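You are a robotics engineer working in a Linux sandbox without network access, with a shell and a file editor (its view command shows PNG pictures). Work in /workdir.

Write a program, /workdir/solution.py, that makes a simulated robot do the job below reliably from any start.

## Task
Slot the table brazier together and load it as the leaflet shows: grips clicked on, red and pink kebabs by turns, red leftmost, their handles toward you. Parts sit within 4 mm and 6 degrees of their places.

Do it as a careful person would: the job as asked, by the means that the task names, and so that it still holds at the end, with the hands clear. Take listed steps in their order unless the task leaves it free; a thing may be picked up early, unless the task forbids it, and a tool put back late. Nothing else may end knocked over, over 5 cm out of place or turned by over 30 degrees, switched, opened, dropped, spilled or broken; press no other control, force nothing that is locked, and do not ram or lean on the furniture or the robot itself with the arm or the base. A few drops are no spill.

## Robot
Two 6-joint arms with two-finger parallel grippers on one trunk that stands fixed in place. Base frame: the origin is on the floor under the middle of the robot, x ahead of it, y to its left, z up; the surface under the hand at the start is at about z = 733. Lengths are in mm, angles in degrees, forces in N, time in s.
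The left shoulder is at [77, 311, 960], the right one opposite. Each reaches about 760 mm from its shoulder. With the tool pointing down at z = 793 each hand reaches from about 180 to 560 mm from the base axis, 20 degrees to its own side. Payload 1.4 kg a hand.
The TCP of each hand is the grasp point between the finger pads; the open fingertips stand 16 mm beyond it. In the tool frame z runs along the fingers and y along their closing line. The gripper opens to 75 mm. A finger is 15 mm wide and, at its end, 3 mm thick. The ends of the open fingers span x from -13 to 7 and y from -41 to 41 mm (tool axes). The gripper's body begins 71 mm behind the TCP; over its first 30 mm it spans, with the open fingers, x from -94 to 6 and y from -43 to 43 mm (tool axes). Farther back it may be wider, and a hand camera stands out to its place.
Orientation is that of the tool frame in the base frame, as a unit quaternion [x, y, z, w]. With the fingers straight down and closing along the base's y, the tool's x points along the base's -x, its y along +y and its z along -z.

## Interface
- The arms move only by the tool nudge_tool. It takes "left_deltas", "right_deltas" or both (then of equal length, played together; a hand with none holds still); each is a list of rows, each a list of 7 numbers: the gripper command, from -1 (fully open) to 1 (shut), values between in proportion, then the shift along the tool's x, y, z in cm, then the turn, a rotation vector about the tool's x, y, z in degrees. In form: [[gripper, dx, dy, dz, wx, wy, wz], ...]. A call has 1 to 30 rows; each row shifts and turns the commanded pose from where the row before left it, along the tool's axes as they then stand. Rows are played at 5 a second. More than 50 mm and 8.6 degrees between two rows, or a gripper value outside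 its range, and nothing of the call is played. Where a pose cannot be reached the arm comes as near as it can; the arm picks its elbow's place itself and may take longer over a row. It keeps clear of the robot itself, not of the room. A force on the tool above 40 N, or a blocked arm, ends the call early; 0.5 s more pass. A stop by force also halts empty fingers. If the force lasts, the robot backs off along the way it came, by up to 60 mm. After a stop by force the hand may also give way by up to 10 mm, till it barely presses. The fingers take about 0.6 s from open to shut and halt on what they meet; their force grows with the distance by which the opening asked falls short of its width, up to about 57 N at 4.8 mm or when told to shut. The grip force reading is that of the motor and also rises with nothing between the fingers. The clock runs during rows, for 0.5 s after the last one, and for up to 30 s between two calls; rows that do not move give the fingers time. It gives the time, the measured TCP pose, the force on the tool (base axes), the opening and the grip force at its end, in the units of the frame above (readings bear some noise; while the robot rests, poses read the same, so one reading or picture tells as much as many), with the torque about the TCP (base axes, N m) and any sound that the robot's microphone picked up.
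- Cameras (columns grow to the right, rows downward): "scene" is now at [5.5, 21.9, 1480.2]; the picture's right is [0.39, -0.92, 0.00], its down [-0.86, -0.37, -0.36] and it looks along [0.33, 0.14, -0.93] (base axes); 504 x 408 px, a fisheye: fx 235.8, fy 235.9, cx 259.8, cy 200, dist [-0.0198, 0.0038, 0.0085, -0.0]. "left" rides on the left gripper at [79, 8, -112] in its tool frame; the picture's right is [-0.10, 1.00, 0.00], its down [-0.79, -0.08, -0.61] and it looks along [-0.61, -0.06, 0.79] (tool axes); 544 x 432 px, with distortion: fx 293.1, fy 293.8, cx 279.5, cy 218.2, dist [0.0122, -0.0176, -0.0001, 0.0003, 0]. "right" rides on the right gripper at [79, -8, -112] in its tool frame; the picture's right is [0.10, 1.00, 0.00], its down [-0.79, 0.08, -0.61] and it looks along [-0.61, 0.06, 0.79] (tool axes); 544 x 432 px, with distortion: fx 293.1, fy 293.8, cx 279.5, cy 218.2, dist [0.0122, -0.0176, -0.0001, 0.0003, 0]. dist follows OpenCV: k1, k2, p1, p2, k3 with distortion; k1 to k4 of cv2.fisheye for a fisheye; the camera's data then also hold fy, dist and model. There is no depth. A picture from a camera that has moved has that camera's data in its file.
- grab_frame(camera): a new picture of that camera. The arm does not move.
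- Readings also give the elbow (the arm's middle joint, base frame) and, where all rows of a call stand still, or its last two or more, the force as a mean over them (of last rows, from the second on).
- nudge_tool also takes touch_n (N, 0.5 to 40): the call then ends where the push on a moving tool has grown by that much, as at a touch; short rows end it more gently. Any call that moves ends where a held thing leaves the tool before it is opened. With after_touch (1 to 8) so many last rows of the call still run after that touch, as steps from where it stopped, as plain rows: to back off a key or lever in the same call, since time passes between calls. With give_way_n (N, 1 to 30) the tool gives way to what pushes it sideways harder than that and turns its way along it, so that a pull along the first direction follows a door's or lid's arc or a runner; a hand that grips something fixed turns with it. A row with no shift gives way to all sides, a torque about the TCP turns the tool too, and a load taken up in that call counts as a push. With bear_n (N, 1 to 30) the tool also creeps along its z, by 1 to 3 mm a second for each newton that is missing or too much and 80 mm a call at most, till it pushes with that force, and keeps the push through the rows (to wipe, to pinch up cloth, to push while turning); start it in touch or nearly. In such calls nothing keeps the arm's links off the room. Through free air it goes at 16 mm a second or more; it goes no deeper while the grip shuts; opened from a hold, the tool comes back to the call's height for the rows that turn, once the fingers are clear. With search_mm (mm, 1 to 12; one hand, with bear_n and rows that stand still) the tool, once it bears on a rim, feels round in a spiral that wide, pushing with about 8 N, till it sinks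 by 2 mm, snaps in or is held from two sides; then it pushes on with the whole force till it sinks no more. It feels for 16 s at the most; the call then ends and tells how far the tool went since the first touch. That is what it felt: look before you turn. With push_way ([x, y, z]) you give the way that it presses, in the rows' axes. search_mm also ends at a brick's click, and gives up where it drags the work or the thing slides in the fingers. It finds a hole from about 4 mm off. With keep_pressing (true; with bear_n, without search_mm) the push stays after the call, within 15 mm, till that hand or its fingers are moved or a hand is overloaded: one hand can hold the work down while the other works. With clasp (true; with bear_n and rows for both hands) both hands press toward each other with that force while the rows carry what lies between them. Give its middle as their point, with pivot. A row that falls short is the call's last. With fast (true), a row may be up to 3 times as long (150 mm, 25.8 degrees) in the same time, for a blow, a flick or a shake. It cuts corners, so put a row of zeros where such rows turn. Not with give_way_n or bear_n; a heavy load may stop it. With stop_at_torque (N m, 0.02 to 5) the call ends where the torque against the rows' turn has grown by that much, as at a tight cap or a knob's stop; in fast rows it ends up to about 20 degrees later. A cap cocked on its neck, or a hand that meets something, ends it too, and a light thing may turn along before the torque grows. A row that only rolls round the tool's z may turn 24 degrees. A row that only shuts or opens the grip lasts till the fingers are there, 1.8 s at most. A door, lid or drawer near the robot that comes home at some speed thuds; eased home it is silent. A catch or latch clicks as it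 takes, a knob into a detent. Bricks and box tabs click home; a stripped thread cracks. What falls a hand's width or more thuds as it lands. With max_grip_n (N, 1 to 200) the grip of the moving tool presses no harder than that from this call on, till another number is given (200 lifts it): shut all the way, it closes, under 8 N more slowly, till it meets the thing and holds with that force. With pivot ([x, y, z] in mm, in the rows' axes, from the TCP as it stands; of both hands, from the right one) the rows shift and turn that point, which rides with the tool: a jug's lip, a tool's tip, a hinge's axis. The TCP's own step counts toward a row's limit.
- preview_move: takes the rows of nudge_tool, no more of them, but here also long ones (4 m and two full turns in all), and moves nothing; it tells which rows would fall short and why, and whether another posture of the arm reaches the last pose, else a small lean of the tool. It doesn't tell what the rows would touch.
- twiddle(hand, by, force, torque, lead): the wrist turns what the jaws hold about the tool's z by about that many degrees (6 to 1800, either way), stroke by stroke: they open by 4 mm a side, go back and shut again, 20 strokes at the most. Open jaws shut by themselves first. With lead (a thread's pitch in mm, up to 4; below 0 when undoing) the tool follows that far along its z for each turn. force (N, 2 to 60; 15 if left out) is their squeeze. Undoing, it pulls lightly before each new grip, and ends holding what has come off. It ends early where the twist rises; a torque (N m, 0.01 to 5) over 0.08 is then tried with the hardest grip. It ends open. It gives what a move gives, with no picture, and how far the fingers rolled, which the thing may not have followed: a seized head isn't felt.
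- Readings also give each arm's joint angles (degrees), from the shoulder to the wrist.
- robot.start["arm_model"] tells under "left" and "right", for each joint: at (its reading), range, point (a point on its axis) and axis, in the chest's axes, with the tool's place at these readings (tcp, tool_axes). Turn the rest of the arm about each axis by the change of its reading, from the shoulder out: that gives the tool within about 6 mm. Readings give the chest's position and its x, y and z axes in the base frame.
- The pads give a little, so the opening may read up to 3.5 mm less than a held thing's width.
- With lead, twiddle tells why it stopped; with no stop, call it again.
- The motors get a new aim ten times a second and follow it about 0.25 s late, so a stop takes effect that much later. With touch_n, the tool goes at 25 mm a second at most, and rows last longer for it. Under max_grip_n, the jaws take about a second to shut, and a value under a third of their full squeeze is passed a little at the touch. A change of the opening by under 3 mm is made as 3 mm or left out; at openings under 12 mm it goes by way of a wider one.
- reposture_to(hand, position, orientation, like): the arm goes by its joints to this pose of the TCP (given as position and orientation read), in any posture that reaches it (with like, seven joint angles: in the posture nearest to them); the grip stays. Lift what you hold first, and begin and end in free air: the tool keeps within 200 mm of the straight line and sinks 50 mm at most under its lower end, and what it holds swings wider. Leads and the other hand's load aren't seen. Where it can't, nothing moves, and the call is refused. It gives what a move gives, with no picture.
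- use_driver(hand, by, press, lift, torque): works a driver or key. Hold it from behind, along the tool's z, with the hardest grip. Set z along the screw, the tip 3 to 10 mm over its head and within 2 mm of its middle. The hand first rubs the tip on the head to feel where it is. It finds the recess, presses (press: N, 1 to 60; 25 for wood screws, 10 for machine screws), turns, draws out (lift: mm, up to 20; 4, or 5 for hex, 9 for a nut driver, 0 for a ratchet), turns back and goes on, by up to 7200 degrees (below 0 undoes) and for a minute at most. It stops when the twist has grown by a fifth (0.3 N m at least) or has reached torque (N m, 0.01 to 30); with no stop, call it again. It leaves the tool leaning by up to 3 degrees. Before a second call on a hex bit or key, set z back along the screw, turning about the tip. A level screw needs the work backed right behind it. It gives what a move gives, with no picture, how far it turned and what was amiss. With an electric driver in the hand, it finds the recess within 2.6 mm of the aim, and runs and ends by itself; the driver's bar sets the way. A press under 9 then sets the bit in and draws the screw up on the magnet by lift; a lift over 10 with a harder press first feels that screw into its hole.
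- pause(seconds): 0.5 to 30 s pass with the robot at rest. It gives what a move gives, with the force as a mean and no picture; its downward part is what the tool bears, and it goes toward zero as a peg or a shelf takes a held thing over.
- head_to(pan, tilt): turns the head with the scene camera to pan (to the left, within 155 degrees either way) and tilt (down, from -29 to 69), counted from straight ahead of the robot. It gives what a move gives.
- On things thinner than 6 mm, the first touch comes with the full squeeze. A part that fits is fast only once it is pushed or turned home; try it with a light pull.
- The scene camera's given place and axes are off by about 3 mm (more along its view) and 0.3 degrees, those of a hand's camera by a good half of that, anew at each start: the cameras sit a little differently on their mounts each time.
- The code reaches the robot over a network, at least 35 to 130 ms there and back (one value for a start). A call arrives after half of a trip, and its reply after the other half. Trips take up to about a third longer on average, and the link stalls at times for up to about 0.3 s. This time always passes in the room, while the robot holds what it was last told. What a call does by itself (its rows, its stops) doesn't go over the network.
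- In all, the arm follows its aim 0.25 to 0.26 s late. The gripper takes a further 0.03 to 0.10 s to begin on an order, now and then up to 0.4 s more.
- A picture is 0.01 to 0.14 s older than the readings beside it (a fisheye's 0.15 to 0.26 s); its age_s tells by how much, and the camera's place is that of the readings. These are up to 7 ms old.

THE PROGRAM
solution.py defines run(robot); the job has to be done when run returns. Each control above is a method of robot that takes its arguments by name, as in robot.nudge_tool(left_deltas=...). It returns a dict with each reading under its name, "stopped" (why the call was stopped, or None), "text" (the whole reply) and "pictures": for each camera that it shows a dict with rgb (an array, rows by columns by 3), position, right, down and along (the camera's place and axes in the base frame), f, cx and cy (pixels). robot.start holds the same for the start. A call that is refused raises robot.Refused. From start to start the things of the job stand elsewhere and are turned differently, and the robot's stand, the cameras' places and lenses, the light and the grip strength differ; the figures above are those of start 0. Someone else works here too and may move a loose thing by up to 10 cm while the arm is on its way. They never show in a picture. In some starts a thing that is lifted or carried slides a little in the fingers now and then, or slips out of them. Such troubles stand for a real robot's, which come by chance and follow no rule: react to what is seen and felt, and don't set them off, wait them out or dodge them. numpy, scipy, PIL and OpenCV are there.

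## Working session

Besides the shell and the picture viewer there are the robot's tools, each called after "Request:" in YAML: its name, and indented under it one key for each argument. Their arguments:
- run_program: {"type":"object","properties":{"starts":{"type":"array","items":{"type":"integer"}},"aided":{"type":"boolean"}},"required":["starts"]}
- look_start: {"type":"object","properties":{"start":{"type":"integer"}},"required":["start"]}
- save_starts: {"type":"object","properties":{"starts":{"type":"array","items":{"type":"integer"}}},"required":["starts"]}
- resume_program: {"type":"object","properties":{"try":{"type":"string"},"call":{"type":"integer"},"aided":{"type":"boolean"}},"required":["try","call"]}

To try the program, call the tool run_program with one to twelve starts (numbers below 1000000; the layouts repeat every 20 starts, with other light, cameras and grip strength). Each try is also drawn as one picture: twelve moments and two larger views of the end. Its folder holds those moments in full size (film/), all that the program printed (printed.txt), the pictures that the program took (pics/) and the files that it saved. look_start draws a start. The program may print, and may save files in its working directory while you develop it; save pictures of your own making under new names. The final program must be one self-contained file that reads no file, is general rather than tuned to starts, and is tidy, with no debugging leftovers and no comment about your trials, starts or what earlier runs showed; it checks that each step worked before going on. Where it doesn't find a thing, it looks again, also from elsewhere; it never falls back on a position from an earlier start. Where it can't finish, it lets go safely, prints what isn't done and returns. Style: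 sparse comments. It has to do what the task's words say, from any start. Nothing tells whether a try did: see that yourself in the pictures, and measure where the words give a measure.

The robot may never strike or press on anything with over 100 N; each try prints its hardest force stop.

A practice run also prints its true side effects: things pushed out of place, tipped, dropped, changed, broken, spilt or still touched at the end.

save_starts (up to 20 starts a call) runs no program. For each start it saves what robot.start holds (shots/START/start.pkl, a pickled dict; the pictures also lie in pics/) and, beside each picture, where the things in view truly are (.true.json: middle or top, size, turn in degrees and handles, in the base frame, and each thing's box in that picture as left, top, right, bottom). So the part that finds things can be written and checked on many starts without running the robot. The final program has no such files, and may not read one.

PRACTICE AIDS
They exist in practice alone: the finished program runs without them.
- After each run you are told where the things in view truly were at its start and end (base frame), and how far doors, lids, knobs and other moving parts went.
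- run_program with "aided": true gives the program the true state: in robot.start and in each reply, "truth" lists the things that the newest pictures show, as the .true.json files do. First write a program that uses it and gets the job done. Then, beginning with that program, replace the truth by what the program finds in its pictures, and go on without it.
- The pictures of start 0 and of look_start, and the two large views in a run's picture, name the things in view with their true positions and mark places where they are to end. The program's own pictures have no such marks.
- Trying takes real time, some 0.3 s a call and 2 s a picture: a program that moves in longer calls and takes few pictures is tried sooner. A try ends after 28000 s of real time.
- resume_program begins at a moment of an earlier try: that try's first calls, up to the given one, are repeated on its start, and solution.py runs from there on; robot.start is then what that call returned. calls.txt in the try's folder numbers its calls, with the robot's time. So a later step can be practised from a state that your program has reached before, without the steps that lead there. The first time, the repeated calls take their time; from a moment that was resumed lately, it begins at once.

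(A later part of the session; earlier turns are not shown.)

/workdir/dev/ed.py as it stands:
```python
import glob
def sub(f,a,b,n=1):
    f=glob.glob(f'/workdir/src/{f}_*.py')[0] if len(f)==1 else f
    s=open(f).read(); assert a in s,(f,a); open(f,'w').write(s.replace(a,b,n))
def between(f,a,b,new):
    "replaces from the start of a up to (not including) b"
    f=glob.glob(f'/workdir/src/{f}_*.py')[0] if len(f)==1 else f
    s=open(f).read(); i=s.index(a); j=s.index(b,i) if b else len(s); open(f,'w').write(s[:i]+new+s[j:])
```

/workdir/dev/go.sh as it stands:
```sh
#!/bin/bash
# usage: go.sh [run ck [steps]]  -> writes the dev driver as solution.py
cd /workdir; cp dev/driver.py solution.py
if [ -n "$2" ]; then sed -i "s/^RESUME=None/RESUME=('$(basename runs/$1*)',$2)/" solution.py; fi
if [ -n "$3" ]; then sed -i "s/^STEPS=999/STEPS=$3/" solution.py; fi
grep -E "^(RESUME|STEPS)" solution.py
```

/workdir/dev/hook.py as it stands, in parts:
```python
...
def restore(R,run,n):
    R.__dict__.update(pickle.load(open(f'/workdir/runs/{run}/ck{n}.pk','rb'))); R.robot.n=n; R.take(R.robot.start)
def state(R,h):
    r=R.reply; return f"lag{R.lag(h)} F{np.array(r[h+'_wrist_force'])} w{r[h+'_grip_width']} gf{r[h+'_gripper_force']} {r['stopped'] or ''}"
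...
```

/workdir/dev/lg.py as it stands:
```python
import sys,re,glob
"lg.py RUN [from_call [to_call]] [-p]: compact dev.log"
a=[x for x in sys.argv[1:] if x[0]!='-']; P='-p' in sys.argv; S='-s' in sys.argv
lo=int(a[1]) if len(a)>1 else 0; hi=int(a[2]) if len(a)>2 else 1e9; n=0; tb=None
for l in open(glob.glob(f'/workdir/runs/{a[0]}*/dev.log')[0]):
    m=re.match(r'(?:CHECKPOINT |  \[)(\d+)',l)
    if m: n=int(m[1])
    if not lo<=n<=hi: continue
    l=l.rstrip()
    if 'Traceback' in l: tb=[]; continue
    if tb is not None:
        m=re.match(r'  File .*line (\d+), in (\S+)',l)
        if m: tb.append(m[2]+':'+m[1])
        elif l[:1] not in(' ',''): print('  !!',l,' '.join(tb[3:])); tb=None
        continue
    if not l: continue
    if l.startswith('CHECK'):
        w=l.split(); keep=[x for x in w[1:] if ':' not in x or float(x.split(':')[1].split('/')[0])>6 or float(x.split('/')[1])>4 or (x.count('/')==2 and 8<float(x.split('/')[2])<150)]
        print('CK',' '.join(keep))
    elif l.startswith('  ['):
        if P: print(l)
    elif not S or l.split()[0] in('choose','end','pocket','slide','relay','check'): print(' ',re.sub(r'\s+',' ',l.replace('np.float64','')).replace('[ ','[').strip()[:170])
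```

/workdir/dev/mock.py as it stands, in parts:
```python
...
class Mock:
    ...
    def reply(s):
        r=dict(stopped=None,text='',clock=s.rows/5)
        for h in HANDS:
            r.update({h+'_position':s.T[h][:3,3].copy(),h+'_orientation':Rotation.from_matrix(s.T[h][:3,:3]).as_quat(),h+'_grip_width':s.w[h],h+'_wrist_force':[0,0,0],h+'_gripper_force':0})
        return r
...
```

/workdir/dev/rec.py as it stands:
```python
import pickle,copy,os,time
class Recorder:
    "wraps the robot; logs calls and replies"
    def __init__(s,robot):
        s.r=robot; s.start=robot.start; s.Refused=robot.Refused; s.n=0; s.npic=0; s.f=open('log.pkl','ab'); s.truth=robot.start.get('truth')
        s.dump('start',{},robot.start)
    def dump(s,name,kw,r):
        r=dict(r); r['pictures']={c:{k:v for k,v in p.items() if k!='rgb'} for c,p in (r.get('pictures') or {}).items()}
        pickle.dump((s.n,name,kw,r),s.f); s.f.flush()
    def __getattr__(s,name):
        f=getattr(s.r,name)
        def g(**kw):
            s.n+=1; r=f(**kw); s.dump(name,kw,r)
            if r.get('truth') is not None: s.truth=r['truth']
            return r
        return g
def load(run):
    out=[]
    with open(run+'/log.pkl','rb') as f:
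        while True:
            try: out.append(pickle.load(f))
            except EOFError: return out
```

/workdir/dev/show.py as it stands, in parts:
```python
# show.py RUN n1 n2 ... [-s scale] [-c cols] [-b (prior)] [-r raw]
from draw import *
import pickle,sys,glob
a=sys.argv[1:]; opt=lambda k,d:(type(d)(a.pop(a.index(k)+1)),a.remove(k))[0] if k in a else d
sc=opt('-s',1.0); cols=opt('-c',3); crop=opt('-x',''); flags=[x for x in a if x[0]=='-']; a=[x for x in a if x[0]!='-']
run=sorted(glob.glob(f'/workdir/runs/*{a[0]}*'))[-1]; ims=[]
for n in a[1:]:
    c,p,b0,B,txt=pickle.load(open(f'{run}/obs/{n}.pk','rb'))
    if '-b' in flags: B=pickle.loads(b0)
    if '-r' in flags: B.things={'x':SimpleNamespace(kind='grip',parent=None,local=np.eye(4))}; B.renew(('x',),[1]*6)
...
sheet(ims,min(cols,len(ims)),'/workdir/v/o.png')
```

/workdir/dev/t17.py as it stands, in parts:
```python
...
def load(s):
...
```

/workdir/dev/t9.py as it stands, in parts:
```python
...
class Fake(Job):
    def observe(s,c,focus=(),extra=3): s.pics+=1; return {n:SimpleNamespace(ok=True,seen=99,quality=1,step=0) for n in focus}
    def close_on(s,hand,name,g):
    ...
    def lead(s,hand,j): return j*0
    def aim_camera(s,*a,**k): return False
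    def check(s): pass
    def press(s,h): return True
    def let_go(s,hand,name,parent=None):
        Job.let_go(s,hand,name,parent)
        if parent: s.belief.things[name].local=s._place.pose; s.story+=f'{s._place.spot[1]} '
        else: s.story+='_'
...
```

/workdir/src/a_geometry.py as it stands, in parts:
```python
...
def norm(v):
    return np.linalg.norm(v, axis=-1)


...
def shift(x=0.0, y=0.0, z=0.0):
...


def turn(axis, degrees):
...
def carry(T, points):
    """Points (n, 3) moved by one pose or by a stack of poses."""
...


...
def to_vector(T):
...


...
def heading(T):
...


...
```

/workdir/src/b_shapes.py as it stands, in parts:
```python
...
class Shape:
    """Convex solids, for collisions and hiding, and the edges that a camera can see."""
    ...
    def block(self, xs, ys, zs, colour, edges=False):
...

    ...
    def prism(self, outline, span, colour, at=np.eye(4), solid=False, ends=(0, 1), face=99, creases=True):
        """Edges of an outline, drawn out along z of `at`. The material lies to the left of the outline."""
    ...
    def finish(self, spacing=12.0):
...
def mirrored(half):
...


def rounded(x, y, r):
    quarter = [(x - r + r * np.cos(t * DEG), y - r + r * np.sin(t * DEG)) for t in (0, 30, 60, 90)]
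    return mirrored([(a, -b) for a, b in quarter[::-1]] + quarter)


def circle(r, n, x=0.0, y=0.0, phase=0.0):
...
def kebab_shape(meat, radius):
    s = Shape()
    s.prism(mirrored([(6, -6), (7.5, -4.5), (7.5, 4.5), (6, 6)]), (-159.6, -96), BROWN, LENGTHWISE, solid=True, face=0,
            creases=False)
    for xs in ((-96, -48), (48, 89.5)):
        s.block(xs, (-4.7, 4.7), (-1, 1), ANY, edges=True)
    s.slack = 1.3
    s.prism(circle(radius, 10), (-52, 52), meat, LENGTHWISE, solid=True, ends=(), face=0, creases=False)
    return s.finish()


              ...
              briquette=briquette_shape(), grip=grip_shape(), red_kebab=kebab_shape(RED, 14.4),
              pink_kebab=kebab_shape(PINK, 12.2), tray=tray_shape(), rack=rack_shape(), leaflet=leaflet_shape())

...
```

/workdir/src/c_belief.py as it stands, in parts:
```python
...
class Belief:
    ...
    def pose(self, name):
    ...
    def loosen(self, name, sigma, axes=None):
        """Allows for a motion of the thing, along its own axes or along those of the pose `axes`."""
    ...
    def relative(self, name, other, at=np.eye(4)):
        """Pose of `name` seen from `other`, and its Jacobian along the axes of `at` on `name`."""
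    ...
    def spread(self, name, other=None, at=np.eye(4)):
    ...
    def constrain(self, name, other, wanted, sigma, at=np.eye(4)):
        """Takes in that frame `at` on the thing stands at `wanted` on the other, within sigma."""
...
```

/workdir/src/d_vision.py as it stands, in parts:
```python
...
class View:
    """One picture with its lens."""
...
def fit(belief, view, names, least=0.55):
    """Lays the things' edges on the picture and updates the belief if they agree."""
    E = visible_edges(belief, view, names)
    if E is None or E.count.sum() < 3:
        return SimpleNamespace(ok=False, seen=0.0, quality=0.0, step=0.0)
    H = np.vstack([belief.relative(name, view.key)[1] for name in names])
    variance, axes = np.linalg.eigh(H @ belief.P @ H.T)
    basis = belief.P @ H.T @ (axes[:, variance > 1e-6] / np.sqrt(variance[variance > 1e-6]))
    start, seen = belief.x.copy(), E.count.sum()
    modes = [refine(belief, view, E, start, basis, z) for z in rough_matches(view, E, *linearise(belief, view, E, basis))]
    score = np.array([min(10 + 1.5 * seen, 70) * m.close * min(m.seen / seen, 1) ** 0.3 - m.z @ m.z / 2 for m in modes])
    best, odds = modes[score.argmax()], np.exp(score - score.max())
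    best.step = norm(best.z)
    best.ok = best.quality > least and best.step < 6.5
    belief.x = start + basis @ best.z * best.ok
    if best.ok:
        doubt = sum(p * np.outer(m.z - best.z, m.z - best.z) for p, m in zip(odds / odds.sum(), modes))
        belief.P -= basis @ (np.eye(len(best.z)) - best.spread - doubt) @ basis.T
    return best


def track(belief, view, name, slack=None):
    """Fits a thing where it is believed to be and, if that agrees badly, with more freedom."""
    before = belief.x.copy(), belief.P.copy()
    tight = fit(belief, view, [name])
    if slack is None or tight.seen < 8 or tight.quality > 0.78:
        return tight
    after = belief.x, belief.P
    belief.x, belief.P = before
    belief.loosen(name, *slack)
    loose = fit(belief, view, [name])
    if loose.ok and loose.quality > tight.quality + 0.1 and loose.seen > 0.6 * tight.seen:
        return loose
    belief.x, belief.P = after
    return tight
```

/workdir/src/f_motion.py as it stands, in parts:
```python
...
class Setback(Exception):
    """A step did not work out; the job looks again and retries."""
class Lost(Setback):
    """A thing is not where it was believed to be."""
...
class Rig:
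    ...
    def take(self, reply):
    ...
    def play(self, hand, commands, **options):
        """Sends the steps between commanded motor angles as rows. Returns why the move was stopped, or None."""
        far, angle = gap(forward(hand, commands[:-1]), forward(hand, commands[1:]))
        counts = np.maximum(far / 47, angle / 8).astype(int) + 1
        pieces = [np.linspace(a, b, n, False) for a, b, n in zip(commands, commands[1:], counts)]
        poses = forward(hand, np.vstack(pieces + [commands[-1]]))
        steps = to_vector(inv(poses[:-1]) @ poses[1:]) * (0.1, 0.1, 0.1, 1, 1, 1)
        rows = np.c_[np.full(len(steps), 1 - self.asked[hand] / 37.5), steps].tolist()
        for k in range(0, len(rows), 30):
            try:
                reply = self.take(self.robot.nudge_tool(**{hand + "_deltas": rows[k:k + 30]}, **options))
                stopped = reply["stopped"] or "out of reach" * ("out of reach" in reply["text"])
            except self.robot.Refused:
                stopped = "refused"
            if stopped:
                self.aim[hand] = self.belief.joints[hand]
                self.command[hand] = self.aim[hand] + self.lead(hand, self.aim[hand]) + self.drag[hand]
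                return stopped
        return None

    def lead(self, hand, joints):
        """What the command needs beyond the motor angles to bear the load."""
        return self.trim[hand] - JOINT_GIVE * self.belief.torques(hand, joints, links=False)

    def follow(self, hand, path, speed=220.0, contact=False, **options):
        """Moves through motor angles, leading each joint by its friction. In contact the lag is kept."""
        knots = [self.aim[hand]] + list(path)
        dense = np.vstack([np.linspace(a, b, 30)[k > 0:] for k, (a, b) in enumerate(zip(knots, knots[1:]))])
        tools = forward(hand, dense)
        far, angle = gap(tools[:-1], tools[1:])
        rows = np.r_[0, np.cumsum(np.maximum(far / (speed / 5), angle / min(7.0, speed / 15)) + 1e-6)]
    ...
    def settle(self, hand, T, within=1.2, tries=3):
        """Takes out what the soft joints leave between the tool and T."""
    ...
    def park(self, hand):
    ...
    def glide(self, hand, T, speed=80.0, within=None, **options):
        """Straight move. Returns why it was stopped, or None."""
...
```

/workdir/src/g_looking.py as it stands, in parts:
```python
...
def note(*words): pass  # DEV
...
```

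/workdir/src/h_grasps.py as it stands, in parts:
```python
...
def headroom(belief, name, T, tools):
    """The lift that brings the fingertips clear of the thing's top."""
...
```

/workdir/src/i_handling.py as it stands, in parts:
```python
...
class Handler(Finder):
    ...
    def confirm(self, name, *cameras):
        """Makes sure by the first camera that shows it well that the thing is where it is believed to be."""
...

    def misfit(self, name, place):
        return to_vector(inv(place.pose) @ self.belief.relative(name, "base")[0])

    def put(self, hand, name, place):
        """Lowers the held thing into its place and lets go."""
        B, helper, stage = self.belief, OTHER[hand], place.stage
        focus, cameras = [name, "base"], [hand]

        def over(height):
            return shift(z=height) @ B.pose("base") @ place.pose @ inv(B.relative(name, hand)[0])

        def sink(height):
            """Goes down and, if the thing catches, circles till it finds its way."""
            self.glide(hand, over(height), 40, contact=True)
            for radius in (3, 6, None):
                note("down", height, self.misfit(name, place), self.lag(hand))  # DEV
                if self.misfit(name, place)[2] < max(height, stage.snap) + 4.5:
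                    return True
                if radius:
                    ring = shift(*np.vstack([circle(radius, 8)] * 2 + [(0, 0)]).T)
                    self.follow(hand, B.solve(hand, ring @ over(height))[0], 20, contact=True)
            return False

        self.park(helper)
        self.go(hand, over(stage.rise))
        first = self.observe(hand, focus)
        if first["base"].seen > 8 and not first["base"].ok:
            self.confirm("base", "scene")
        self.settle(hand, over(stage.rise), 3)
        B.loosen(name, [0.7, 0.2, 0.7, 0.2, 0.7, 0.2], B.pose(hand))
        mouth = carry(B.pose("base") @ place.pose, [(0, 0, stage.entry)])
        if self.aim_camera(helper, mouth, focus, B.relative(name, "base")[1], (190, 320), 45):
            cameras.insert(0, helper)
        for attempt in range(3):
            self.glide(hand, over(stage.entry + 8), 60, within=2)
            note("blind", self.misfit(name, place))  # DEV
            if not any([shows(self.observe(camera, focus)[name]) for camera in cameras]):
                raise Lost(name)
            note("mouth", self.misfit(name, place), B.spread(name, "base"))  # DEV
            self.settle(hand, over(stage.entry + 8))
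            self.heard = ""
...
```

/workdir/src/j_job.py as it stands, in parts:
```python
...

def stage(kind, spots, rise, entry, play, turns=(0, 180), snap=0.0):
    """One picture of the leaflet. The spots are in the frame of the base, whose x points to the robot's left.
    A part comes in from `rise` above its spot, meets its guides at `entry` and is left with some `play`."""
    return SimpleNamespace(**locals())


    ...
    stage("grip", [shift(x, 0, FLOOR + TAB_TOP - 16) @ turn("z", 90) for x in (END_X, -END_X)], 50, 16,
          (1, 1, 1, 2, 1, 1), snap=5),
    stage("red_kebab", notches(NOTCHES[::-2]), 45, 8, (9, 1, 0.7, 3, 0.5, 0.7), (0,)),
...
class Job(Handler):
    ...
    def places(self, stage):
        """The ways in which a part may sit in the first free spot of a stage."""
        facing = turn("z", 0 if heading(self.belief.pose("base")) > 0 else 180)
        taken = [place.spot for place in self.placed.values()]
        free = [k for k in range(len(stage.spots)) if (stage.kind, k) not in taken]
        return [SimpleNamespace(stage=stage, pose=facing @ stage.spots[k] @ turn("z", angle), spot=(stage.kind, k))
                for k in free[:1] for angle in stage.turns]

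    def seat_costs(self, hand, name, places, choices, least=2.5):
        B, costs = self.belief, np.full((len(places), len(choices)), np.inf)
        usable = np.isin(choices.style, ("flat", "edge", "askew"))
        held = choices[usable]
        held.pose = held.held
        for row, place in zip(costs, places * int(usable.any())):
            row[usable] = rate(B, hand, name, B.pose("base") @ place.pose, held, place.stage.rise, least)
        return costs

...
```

View /workdir/v/o.png

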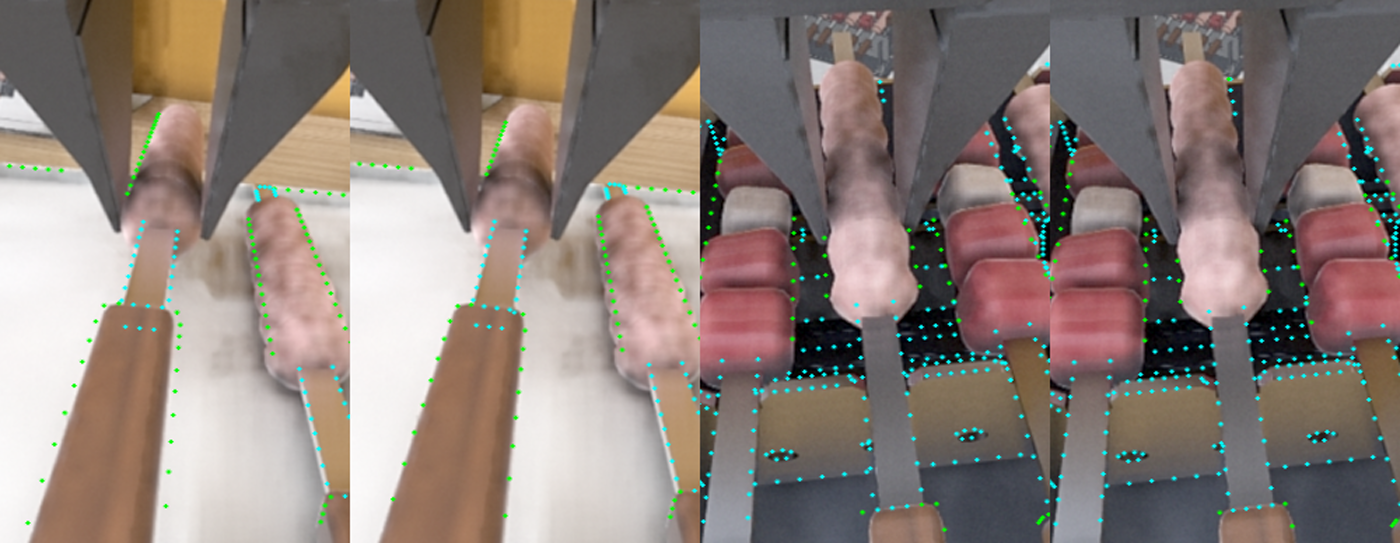

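```bash
cd /workdir/dev; cat > t31.py <<'E'
from hook import *
from j_job import *
import glob,copy
OBS=[]
for run in ('035_start36','034','033'):
    seen=set()
    for f in sorted(glob.glob(f'/workdir/runs/{run}*/obs/*.pk'),key=lambda f:int(f.split('/')[-1][:-3])):
        c,pic,before,after,txt=pickle.load(open(f,'rb')); B=pickle.loads(before)
        foc=[w[:2] for w in txt.split() if '*' in w and w[0] in 'rp']
        if c in HANDS and foc:
            n=('red_kebab' if foc[0][0]=='r' else 'pink_kebab')+foc[0][1]; par=B.things[n].parent
            if par==c and n in seen: continue
            if par==c: seen.add(n)
            elif par in HANDS: continue
            else: seen.discard(n)
            if par!='base': OBS.append((f[14:17]+':'+f.split('/')[-1],View(c,pic),B,n,par==c))
print(len(OBS),sum(o[-1] for o in OBS))
def shape(meat,p):
    s=Shape(); w,h,r=p['hw'],p['hh'],p['hr']
    q=[(w-r+r*np.cos(t*DEG),h-r+r*np.sin(t*DEG)) for t in p['ts']]
    s.prism(mirrored([(a,-b) for a,b in q[::-1]]+q),(p['h0'],p['h1']),BROWN,LENGTHWISE,solid=True,face=0,creases=False)
    for xs in ((p['h1'],-48),(48,89.5)): s.block(xs,(-p['bw'],p['bw']),(-1,1),ANY,edges=True)
    s.slack=1.3
    s.prism(circle(p['rp'] if meat==PINK else p['rr'],10),(-52,52),meat,LENGTHWISE,solid=True,ends=(),face=0,creases=False)
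    return s.finish()
def score(p,show=False):
    SHAPES['red_kebab']=shape(RED,p); SHAPES['pink_kebab']=shape(PINK,p); tot=0; W=0
    for tag,view,before,n,held in OBS:
        B=copy.deepcopy(before)
        f=fit(B,view,[n],0)
        if f.seen>8:
            tot+=(f.close*f.seen-f.step**2/4)*(2 if held else 1); W+=f.seen*(2 if held else 1)
            if show and held:
                C=copy.deepcopy(before); C.loosen(n,[4,.5,4,1.5,8,1.5],C.pose(view.camera)); g=fit(C,view,[n],0)
                print(tag,n[0],round(f.quality,2),round(f.step,1),round(g.quality,2),to_vector(inv(before.relative(n,view.camera)[0])@C.relative(n,view.camera)[0]))
    return tot/W
if __name__=='__main__':
    p=dict(hw=7.5,hh=6,hr=1.5,ts=(0,90),h0=-159.6,h1=-96,bw=4.7,rp=12.2,rr=14.4)
    print(score(p)); p.update(ts=(0,45,90),hr=2.5,hw=7.2)
    for k,vals in (('hw',(6.7,6.95,7.5)),('hr',(1.8,3.2,4)),('hh',(5,5.5,6.5)),('h1',(-97,-95)),('h0',(-160.5,-158.7)),('bw',(4.4,5)),('rp',(11.7,12.7)),('hw',(6.7,7,7.25,7.5)),('hr',(2,2.5,3))):
        r={v:round(float(score({**p,k:v})),3) for v in dict.fromkeys((p[k],)+vals)}; p[k]=max(r,key=r.get); print(k,r,flush=True)
    print(p,score(p,True))
E
OMP_NUM_THREADS=1 timeout 570 python3 t31.py
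```

```text
28 12
0.7488230604748729
hw {7.2: 0.757, 6.7: 0.709, 6.95: 0.734, 7.5: 0.757}
hr {2.5: 0.757, 1.8: 0.751, 3.2: 0.752, 4: 0.732}
hh {6: 0.757, 5: 0.709, 5.5: 0.741, 6.5: 0.755}
h1 {-96: 0.757, -97: 0.752, -95: 0.751}
h0 {-159.6: 0.757, -160.5: 0.731, -158.7: 0.757}
bw {4.7: 0.757, 4.4: 0.756, 5: 0.746}
rp {12.2: 0.757, 11.7: 0.758, 12.7: 0.751}
hw {7.2: 0.758, 6.7: 0.706, 7: 0.74, 7.25: 0.754, 7.5: 0.757}
hr {2.5: 0.758, 2: 0.751, 3: 0.752}
035:374.pk r 1.0 0.5 1.0 [-1.9  0.3 -1.8 -0.3  1.3  0.2]
035:396.pk r 1.0 0.6 0.98 [-1.5  0.3 -2.5 -0.1  1.7  0.2]
035:417.pk r 1.0 0.6 1.0 [-1.4  0.2 -4.4 -0.3  2.8  0.1]
035:441.pk p 0.88 1.0 0.93 [ 5.4  0.  -0.2  0.7 -2.3 -0.5]
035:463.pk p 0.86 1.1 0.91 [ 1.4 -0.2  0.5 -0.4 -2.3 -0.5]
035:488.pk p 0.9 1.8 0.89 [ 1.8 -0.2  2.1  0.5 -0.4 -0.2]
035:503.pk p 0.9 1.3 0.89 [ 2.9 -0.6  0.8 -0.4 -0.5 -0.6]
035:530.pk p 0.87 0.6 0.96 [ 2.6  0.3 -1.1 -0.1 -6.4  0.8]
035:552.pk p 0.91 0.9 0.98 [ 3.5  0.2 -0.3 -0.2 -4.9  0.6]
034:51.pk p 0.77 1.1 0.99 [ 5.3 -0.1 -0.9  0.2 -7.9 -0.7]
034:72.pk p 0.94 1.5 0.96 [ 4.5  0.2 -0.8  0.3 -0.8 -0.1]
034:91.pk p 0.76 0.7 0.98 [ 4.4 -0.1 -1.   0.2 -6.9 -0.6]
{'hw': 7.2, 'hh': 6, 'hr': 2.5, 'ts': (0, 45, 90), 'h0': -159.6, 'h1': -96, 'bw': 4.7, 'rp': 11.7, 'rr': 14.4} 0.758066426359517
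```

```bash
cd /workdir/dev; python3 - <<'E'
from ed import *
sub('b','''    s.prism(mirrored([(6, -6), (7.5, -4.5), (7.5, 4.5), (6, 6)]), (-159.6, -96), BROWN, LENGTHWISE, solid=True, face=0,
            creases=False)
''','''    s.slack = 0.55
    s.prism(rounded(7.3, 6.1, 2.5, 3), (-159.3, -96), BROWN, LENGTHWISE, solid=True, face=0, creases=False)
''')
sub('b','''def rounded(x, y, r):
    quarter = [(x - r + r * np.cos(t * DEG), y - r + r * np.sin(t * DEG)) for t in (0, 30, 60, 90)]''','''def rounded(x, y, r, n=4):
    quarter = [(x - r + r * np.cos(t * DEG), y - r + r * np.sin(t * DEG)) for t in np.linspace(0, 90, n)]''')
sub('b','(-4.7, 4.7)','(-4.6, 4.6)')
sub('b','PINK, 12.2','PINK, 11.9')
# places on a support, felt insertion
between('i','    def misfit(self',None,'''    def misfit(self, name, place):
        return to_vector(inv(place.pose) @ self.belief.relative(name, place.on)[0])

    def compare(self, name, other, cameras):
        """Measures where the held thing is against another, in pictures from several sides."""
        views, fits = [], []
        for camera in cameras:
            fits.append(self.observe(camera, [name, other])[name])
            for view in views * fits[-1].moved:
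                fit(self.belief, view, [name])
            views.append(self.view)
        if not any(map(shows, fits)):
            raise Lost(name)

    def put(self, hand, name, place):
        """Lowers the held thing into its place and lets go."""
        B, helper, stage = self.belief, OTHER[hand], place.stage
        focus, cameras = [name, place.on], [hand]

        def over(height):
            return shift(z=height) @ B.pose(place.on) @ place.pose @ inv(B.relative(name, hand)[0])

        def sink(height):
            """Goes down and, if a tight part catches, feels for its opening. Returns whether it got in."""
            limit = max(height, stage.snap) + 4.5
            self.glide(hand, over(height), 40, contact=True)
            note("down", height, self.misfit(name, place), self.lag(hand))  # DEV
            if self.misfit(name, place)[2] > limit and stage.play[0] < 2:
                self.feel(hand, 5, 10)
                note("felt", self.misfit(name, place), self.reply["text"][:230])  # DEV
            return self.misfit(name, place)[2] < limit

        self.park(helper)
        self.go(hand, over(stage.rise))
        if place.on != "base":
            B.loosen(place.on, [0.2, 0.2, 0.2, 0.7, 0.1, 0.1])
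        support = self.observe(hand, focus)[place.on]
        if support.seen > 8 and not support.ok:
            self.confirm("base", "scene")
        self.settle(hand, over(stage.rise), 3)
        B.loosen(name, [1, 0.2, 1, 0.2, 1, 0.2], B.pose(hand))
        mouth = carry(B.pose(place.on) @ place.pose, [(0, 0, stage.entry)])
        if self.aim_camera(helper, mouth, focus, B.relative(name, place.on)[1], (190, 320), 45):
            cameras.append(helper)
        for _ in range(3):
            self.glide(hand, over(stage.entry + 8), 60, within=2)
            note("blind", self.misfit(name, place))  # DEV
            self.compare(name, place.on, cameras)
            note("mouth", self.misfit(name, place), B.spread(name, place.on))  # DEV
            self.settle(hand, over(stage.entry + 8))
            self.heard = ""
            if stage.entry > 10 and not sink(stage.entry - 10):
                continue
            if stage.play[1] > 2:
                self.glide(hand, over(8), 50, within=1)
            if "snap" in self.heard or sink(-3) and (not stage.snap or self.press(hand)):
                break
        else:
            self.glide(hand, over(stage.rise))
            raise Setback(f"{name} does not go in")
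        self.let_go(hand, name, "base")
        self.placed[name] = place
        B.loosen(name, [1, 1, 2, 2, 2, 1])
        B.constrain(name, place.on, place.pose, stage.play)
        rise = max(headroom(B, name, B.pose(name), B.pose(hand)) + 10, stage.rise / 2)
        self.glide(hand, shift(z=rise) @ B.pose(hand), 70)
        self.confirm(name, *cameras[::-1], "scene")
        note("placed", self.misfit(name, place))  # DEV
''')
sub('f','''            if stopped:
                self.aim[hand] = self.belief.joints[hand]
                self.command[hand] = self.aim[hand] + self.lead(hand, self.aim[hand]) + self.drag[hand]
                return stopped
        return None
''','''            if stopped:
                self.take_over(hand)
                return stopped
        return None

    def take_over(self, hand):
        """Goes on from where the robot itself has left the hand."""
        self.aim[hand] = self.belief.joints[hand]
        self.command[hand] = self.aim[hand] + self.lead(hand, self.aim[hand]) + self.drag[hand]

    def feel(self, hand, radius, force):
        """Lets the hand press down and feel round till what it holds sinks into an opening."""
        way = -self.tool[hand][2, :3]
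        self.play(hand, np.zeros((4, 6)), bear_n=force, search_mm=radius, push_way=way.tolist())
        self.take_over(hand)
''')
sub('d','''ok=False, seen=0.0, quality=0.0, step=0.0)''','''ok=False, moved=False, seen=0.0, quality=0.0, step=0.0)''')
sub('d','''    best.step = norm(best.z)
''','''    best.step, best.moved = norm(best.z), False
''')
sub('d','''0.6 * tight.seen:
        return loose''','''0.6 * tight.seen:
        loose.moved = True
        return loose''')
between('j','''        facing = turn("z", 0 if heading(self.belief.pose("base"))''','    def seat_costs','''        facing = turn("z", 0 if heading(self.belief.pose("base")) > 0 else 180)
        taken = {place.spot: name for name, place in self.placed.items()}
        for k, spot in enumerate(stage.spots):
            if (stage.kind, k) not in taken:
                on = taken.get((stage.on, k), "base")
                pose = (facing if on == "base" else inv(self.placed[on].pose) @ facing) @ spot
                return [SimpleNamespace(stage=stage, on=on, pose=pose @ turn("z", angle), spot=(stage.kind, k))
                        for angle in stage.turns]
        return []

''')
sub('j','turns=(0, 180), snap=0.0):','turns=(0, 180), snap=0.0, on=None):')
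sub('j','(1, 1, 1, 2, 1, 1), snap=5)','(1, 0.5, 1, 1, 1, 1), snap=5, on="end_plate")')
sub('j','B.pose("base") @ place.pose, held','B.pose(place.on) @ place.pose, held')
sub('t9.py',"s.belief.things[name].local=s._place.pose;","s.belief.things[name].local=s.belief.relative(s._place.on,'base')[0]@s._place.pose;")
sub('t9.py',"ok=True,seen","ok=True,moved=False,seen")
sub('t9.py',"    def check(s): pass","    view=None\n    def check(s): pass")
sub('hook.py',"R.robot.n=n; R.take(R.robot.start)","R.robot.n=n; R.take(R.robot.start)\n    for p in R.placed.values(): p.__dict__.setdefault('on','base')")
E
OMP_NUM_THREADS=1 python3 t9.py 2 16; bash go.sh 035_start22 283 3
```

```text
2 [454.  22.] -1 L0 LR1 L0 L1 L0 L0 R1 RL0 R1 R0 R1 R2 R0 R1 R2  calls 256 pics 83 9s
16 [507.7  57.6] 11 L_LR0 LR1 L0 L1 L0 L0 L1 L0 R1 R0 R1 R2 R0 R1 R2  calls 284 pics 85 10s
RESUME=('035_start22',283)
STEPS=3
```

Request:
resume_program:
  try: "035_start22"
  call: 283
  aided: true

```text
start 22: the program ran to its end; ended at 623 s after 60 calls; force stops 0; side effects: none; picture: runs/036_start22/film.png
truly, at the start (base frame, mm): brazier base middle [454.0, 22.0, 747.0], turned -91.0 degrees; brazier end plate middle [500.0, 330.0, 801.0], turned -90.0 degrees; notched side plate middle [390.0, 330.0, 776.0], turned -90.0 degrees; brazier end plate middle [630.0, 291.0, 750.0], turned 16.0 degrees; notched side plate middle [445.0, 330.0, 776.0], turned -90.0 degrees; coal grate middle [290.0, 341.0, 749.0], turned 95.0 degrees; charcoal briquette middle [255.0, -1.0, 749.0], turned -130.0 degrees; charcoal briquette middle [251.0, -118.0, 749.0], turned 87.0 degrees; lamb cube kebab middle [434.0, -199.0, 751.0], turned -84.0 degrees; minced kebab middle [444.0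, -293.0, 751.0], turned -84.0 degrees; lamb cube kebab middle [439.0, -246.0, 751.0], turned -84.0 degrees; minced kebab middle [458.0, -433.0, 751.0], turned -84.0 degrees; lamb cube kebab middle [453.0, -386.0, 751.0], turned -84.0 degrees; minced kebab middle [449.0, -340.0, 751.0], turned -84.0 degrees; wooden carrying grip middle [236.0, -213.0, 739.0], turned -39.0 degrees; wooden carrying grip middle [243.0, -406.0, 746.0], turned -109.0 degrees
truly, at the end (base frame, mm): brazier base middle [454.0, 22.0, 747.0], turned -91.0 degrees; brazier end plate middle [454.0, 144.0, 803.0], turned 179.0 degrees; notched side plate middle [388.0, 23.0, 809.0], turned 89.0 degrees; brazier end plate middle [452.0, -99.0, 804.0], turned -1.0 degrees; notched side plate middle [518.0, 22.0, 809.0], turned 89.0 degrees; coal grate middle [453.0, 23.0, 791.0], turned 89.0 degrees; charcoal briquette middle [453.0, -46.0, 794.0], turned -91.0 degrees; charcoal briquette middle [457.0, 88.0, 795.0], turned 89.0 degrees; lamb cube kebab middle [439.0, -246.0, 751.0], turned -84.0 degrees; minced kebab middle [458.0, -433.0, 751.0], turned -84.0 degrees; lamb cube kebab middle [420.0, 117.0, 839.0], turned -91.0 degrees; minced kebab middle [449.0, -340.0, 751.0], turned -84.0 degrees; wooden carrying grip middle [454.0, 144.0, 863.0], turned 179.0 degrees; wooden carrying grip middle [452.0, -98.0, 863.0], turned -1.0 degrees; leaflet middle [737.0, -38.0, 866.0], turned -95.0 degrees
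```

```bash
cd /workdir; python3 dev/lg.py 036 -p | head -40 | cut -c1-200; grep -A8 felt runs/036*/dev.log | head -30
```

```text
CK 283 g2 clock 499 t=414
  put grip1 right ('grip', 1) [0.5 inf]
  [285] R G:112/80/1.3 S2:44/83/1.0 T:10/82/0.7 g1*:11/93/0.3 E1*:16/80/0.5
  blind [-1.1 0.2 22.8 0. -0.4 0. ]
  [289] R G:104/78/0.8 S2:43/72/1.1 S1:34/96/0.6 g1*:11/100/1.0 E1*:15/87/1.0
  [290] L S1:58/90/1.4 G:56/94/2.6 r2:15/93/0.2 g1*:11/96/1.0 E1*:21/91/0.5
  mouth [-1.4 0.7 22.7 -0.2 -0.6 0. ] [0.3 0.3 0.3 0.4 0.6 0.4]
  down 6 [-0. 0.4 14.2 0.1 0.4 0.3] [-0.1 -0.3 8.1]
  felt [1.1 -3.2 15.1 1.4 2.2 0.7] clock: 534.3
  left_position: [368.4, 1.2, 922.8]
  left_orientation: [0.86, 0.262, 0.039, 0.437]
  left_wrist_force: [-1.2, 0.8, 0.4]
  left_mean force: [-0.22, 0.41, 1.06]
  left_torque: [0.04, 0.05, 0.04]
  left_grip_width: 30.0
  left_gripp
  blind [1.2 -1.2 23.1 -0.6 -0.4 -0.4]
  [296] R G:104/79/2.2 S2:43/73/1.7 S1:40/94/0.7 g1*:11/94/0.4 E1*:14/82/1.2
  [297] L S1:58/92/2.0 G:56/88/2.4 r2:15/93/0.3 g1*:11/94/0.8 E1*:19/90/0.9
  mouth [1.7 -0.3 23. -2.3 -0.6 -0.5] [0.6 1.7 1. 0.9 0.7 0.8]
  down 6 [0.2 0.5 14. -0.2 0.1 -0.1] [-0.3 -0.2 7.9]
  felt [1.7 -3.4 15.3 2.7 1.8 0.5] clock: 557.3
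  left_position: [368.4, 1.1, 922.7]
  left_orientation: [0.86, 0.262, 0.039, 0.437]
  left_wrist_force: [-0.6, 1.5, 0.8]
  left_mean force: [-0.26, 0.26, 0.43]
  left_torque: [0.06, 0.02, 0.02]
  left_grip_width: 30.0
  left_gripp
  blind [-0.2 -0.3 25.4 -0.3 -0.1 -0.4]
  [305] R G:104/81/0.7 S2:43/78/1.3 S1:34/89/0.7 g1*:11/94/0.2 E1*:14/94/0.9
  [306] L S1:59/88/1.5 G:55/90/1.2 r2:15/97/0.3 g1*:12/98/0.3 E1*:21/93/0.4
  mouth [-0.2 0.2 25. -0.3 -0.3 -0.3] [0.3 0.4 0.3 0.4 0.4 0.5]
  down 6 [1.6 -1. 13.4 -0.1 0.3 0. ] [-1.8 1.3 7.3]
  felt [-0.4 -0.7 1.4 1.7 -1.1 0.2] clock: 572.8
  left_position: [368.4, 1.0, 922.7]
  left_orientation: [0.86, 0.262, 0.039, 0.437]
  left_wrist_force: [0.6, 0.5, -0.2]
  left_mean force: [-0.24, 0.22, 0.2]
  left_torque: [-0.03, -0.01, 0.01]
    felt [ 1.1 -3.2 15.1  1.4  2.2  0.7] clock: 534.3
left_position: [368.4, 1.2, 922.8]
left_orientation: [0.86, 0.262, 0.039, 0.437]
left_wrist_force: [-1.2, 0.8, 0.4]
left_mean force: [-0.22, 0.41, 1.06]
left_torque: [0.04, 0.05, 0.04]
left_grip_width: 30.0
left_gripp
    blind [ 1.2 -1.2 23.1 -0.6 -0.4 -0.4]
--
    felt [ 1.7 -3.4 15.3  2.7  1.8  0.5] clock: 557.3
left_position: [368.4, 1.1, 922.7]
left_orientation: [0.86, 0.262, 0.039, 0.437]
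left_wrist_force: [-0.6, 1.5, 0.8]
left_mean force: [-0.26, 0.26, 0.43]
left_torque: [0.06, 0.02, 0.02]
left_grip_width: 30.0
left_gripp
    blind [-0.2 -0.3 25.4 -0.3 -0.1 -0.4]
--
    felt [-0.4 -0.7  1.4  1.7 -1.1  0.2] clock: 572.8
left_position: [368.4, 1.0, 922.7]
left_orientation: [0.86, 0.262, 0.039, 0.437]
left_wrist_force: [0.6, 0.5, -0.2]
left_mean force: [-0.24, 0.22, 0.2]
left_torque: [-0.03, -0.01, 0.01]
left_grip_width: 30.0
left_grip
    down -3 [-0.2 -1.5  0.8 -0.6  0.5 -0.1] [0.  1.3 3.6]
```

```bash
cd /workdir/dev; python3 - <<'E'
from rec import load
L=load('/workdir/runs/036_start22')
for n,name,kw,r in L:
    if 288<=n<=312:
        x=[l for l in r['text'].split('\n') if not l.startswith(('left','right','clock','chest','head','taken'))]
        print(n,name[:5],'S' if 'search_mm' in kw else '',r.get('right_position'),r.get('right_wrist_force'),[(t['centre'],t['yaw'],t['tilt']) for t in r.get('truth',[]) if ('grip' in t['name'] or 'end' in t['name']) and t['centre'][1]<0],' '.join(x)[:250])
E
python3 show.py 036 290 306 -s 1.3 -c 2
```

```text
288 nudge  [452.1, -100.1, 896.2] [0.4, 0.6, 1.1] [([452.0, -100.0, 804.0], -1.0, 1), ([453.0, -100.0, 886.0], -1.0, 0)] 
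289 grab_  None None [([452.0, -100.0, 804.0], -1.0, 1), ([453.0, -100.0, 886.0], -1.0, 0)] 
290 grab_  None None [([452.0, -100.0, 804.0], -1.0, 1), ([453.0, -100.0, 886.0], -1.0, 0)] 
291 nudge  [450.5, -100.1, 897.1] [5.9, 3.1, -0.8] [([452.0, -100.0, 804.0], -1.0, 1), ([451.0, -100.0, 886.0], -1.0, 1)] 
292 nudge  [450.3, -99.7, 887.5] [4.1, 1.6, 17.3] [([452.0, -99.0, 804.0], -1.0, 1), ([452.0, -100.0, 879.0], -1.0, 1)] 
293 nudge S [448.6, -95.7, 888.2] [-3.5, -5.0, 9.1] [([452.0, -99.0, 804.0], -1.0, 2), ([451.0, -98.0, 880.0], 0.0, 3)] the right tool went since the first touch: [-0.7, 2.5, 0.3]
294 nudge  [443.8, -94.5, 891.9] [-3.1, -2.6, -0.9] [([452.0, -99.0, 804.0], -1.0, 1), ([444.0, -94.0, 881.0], 0.0, 2)] 
295 nudge  [449.5, -98.5, 896.5] [4.0, 2.2, -0.2] [([452.0, -99.0, 804.0], -1.0, 1), ([449.0, -97.0, 885.0], -1.0, 0)] 
296 grab_  None None [([452.0, -99.0, 804.0], -1.0, 1), ([449.0, -97.0, 885.0], -1.0, 0)] 
297 grab_  None None [([452.0, -99.0, 804.0], -1.0, 1), ([449.0, -97.0, 885.0], -1.0, 0)] 
298 nudge  [450.0, -97.6, 896.5] [-5.4, -3.5, -1.8] [([452.0, -99.0, 804.0], -1.0, 1), ([451.0, -98.0, 886.0], -1.0, 2)] 
299 nudge  [450.7, -98.6, 897.9] [4.0, 1.9, -0.7] [([452.0, -99.0, 804.0], -1.0, 1), ([451.0, -98.0, 887.0], -1.0, 2)] 
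300 nudge  [450.5, -98.8, 887.3] [0.2, 0.1, 15.3] [([452.0, -99.0, 804.0], -1.0, 1), ([451.0, -98.0, 879.0], -1.0, 2)] 
301 nudge S [448.3, -93.7, 888.3] [-3.5, -6.9, 9.2] [([452.0, -99.0, 804.0], -1.0, 2), ([451.0, -97.0, 880.0], 0.0, 5)] the right tool went since the first touch: [-0.7, 2.0, 0.3]
302 nudge  [444.3, -88.8, 890.6] [-5.7, -3.7, -1.1] [([452.0, -99.0, 804.0], -1.0, 1), ([445.0, -89.0, 880.0], -1.0, 1)] 
303 nudge  [449.0, -96.1, 896.1] [4.8, 3.1, 0.3] [([452.0, -99.0, 804.0], -1.0, 1), ([449.0, -95.0, 885.0], -1.0, 1)] 
304 nudge  [450.9, -97.7, 898.6] [-0.7, -0.7, -0.6] [([452.0, -99.0, 804.0], -1.0, 1), ([451.0, -97.0, 888.0], -1.0, 2)] 
305 grab_  None None [([452.0, -99.0, 804.0], -1.0, 1), ([451.0, -97.0, 888.0], -1.0, 2)] 
306 grab_  None None [([452.0, -99.0, 804.0], -1.0, 1), ([451.0, -97.0, 888.0], -1.0, 2)] 
307 nudge  [448.8, -96.8, 886.9] [-3.5, -3.0, 15.4] [([452.0, -99.0, 804.0], -1.0, 1), ([450.0, -97.0, 879.0], -1.0, 2)] 
308 nudge S [451.3, -96.8, 874.9] [0.6, -0.5, 3.2] [([452.0, -99.0, 804.0], -1.0, 1), ([452.0, -97.0, 865.0], 0.0, 4)] the right tool went since the first touch: [1.9, 0.9, -14.2] stopped in row 3 (right hand): it sank and bears again, or is held from two sides; the commanded pose is now the measured one
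309 nudge  [450.5, -96.8, 874.1] [7.0, 3.2, 6.2] [([452.0, -99.0, 804.0], -1.0, 1), ([451.0, -97.0, 864.0], -1.0, 2)] 
310 nudge  [450.0, -96.6, 873.0] [0.3, 0.4, 10.1] [([452.0, -99.0, 804.0], -1.0, 1), ([451.0, -97.0, 864.0], -1.0, 2)] 
311 nudge  [449.7, -95.9, 872.2] [-1.9, -3.0, 14.0] [([452.0, -99.0, 804.0], -1.0, 1), ([451.0, -97.0, 864.0], -1.0, 2)] 
312 nudge  [449.4, -96.5, 870.7] [-2.0, -1.6, 17.5] [([452.0, -99.0, 804.0], -1.0, 1), ([451.0, -97.0, 863.0], -1.0, 2)] heard: snap
```

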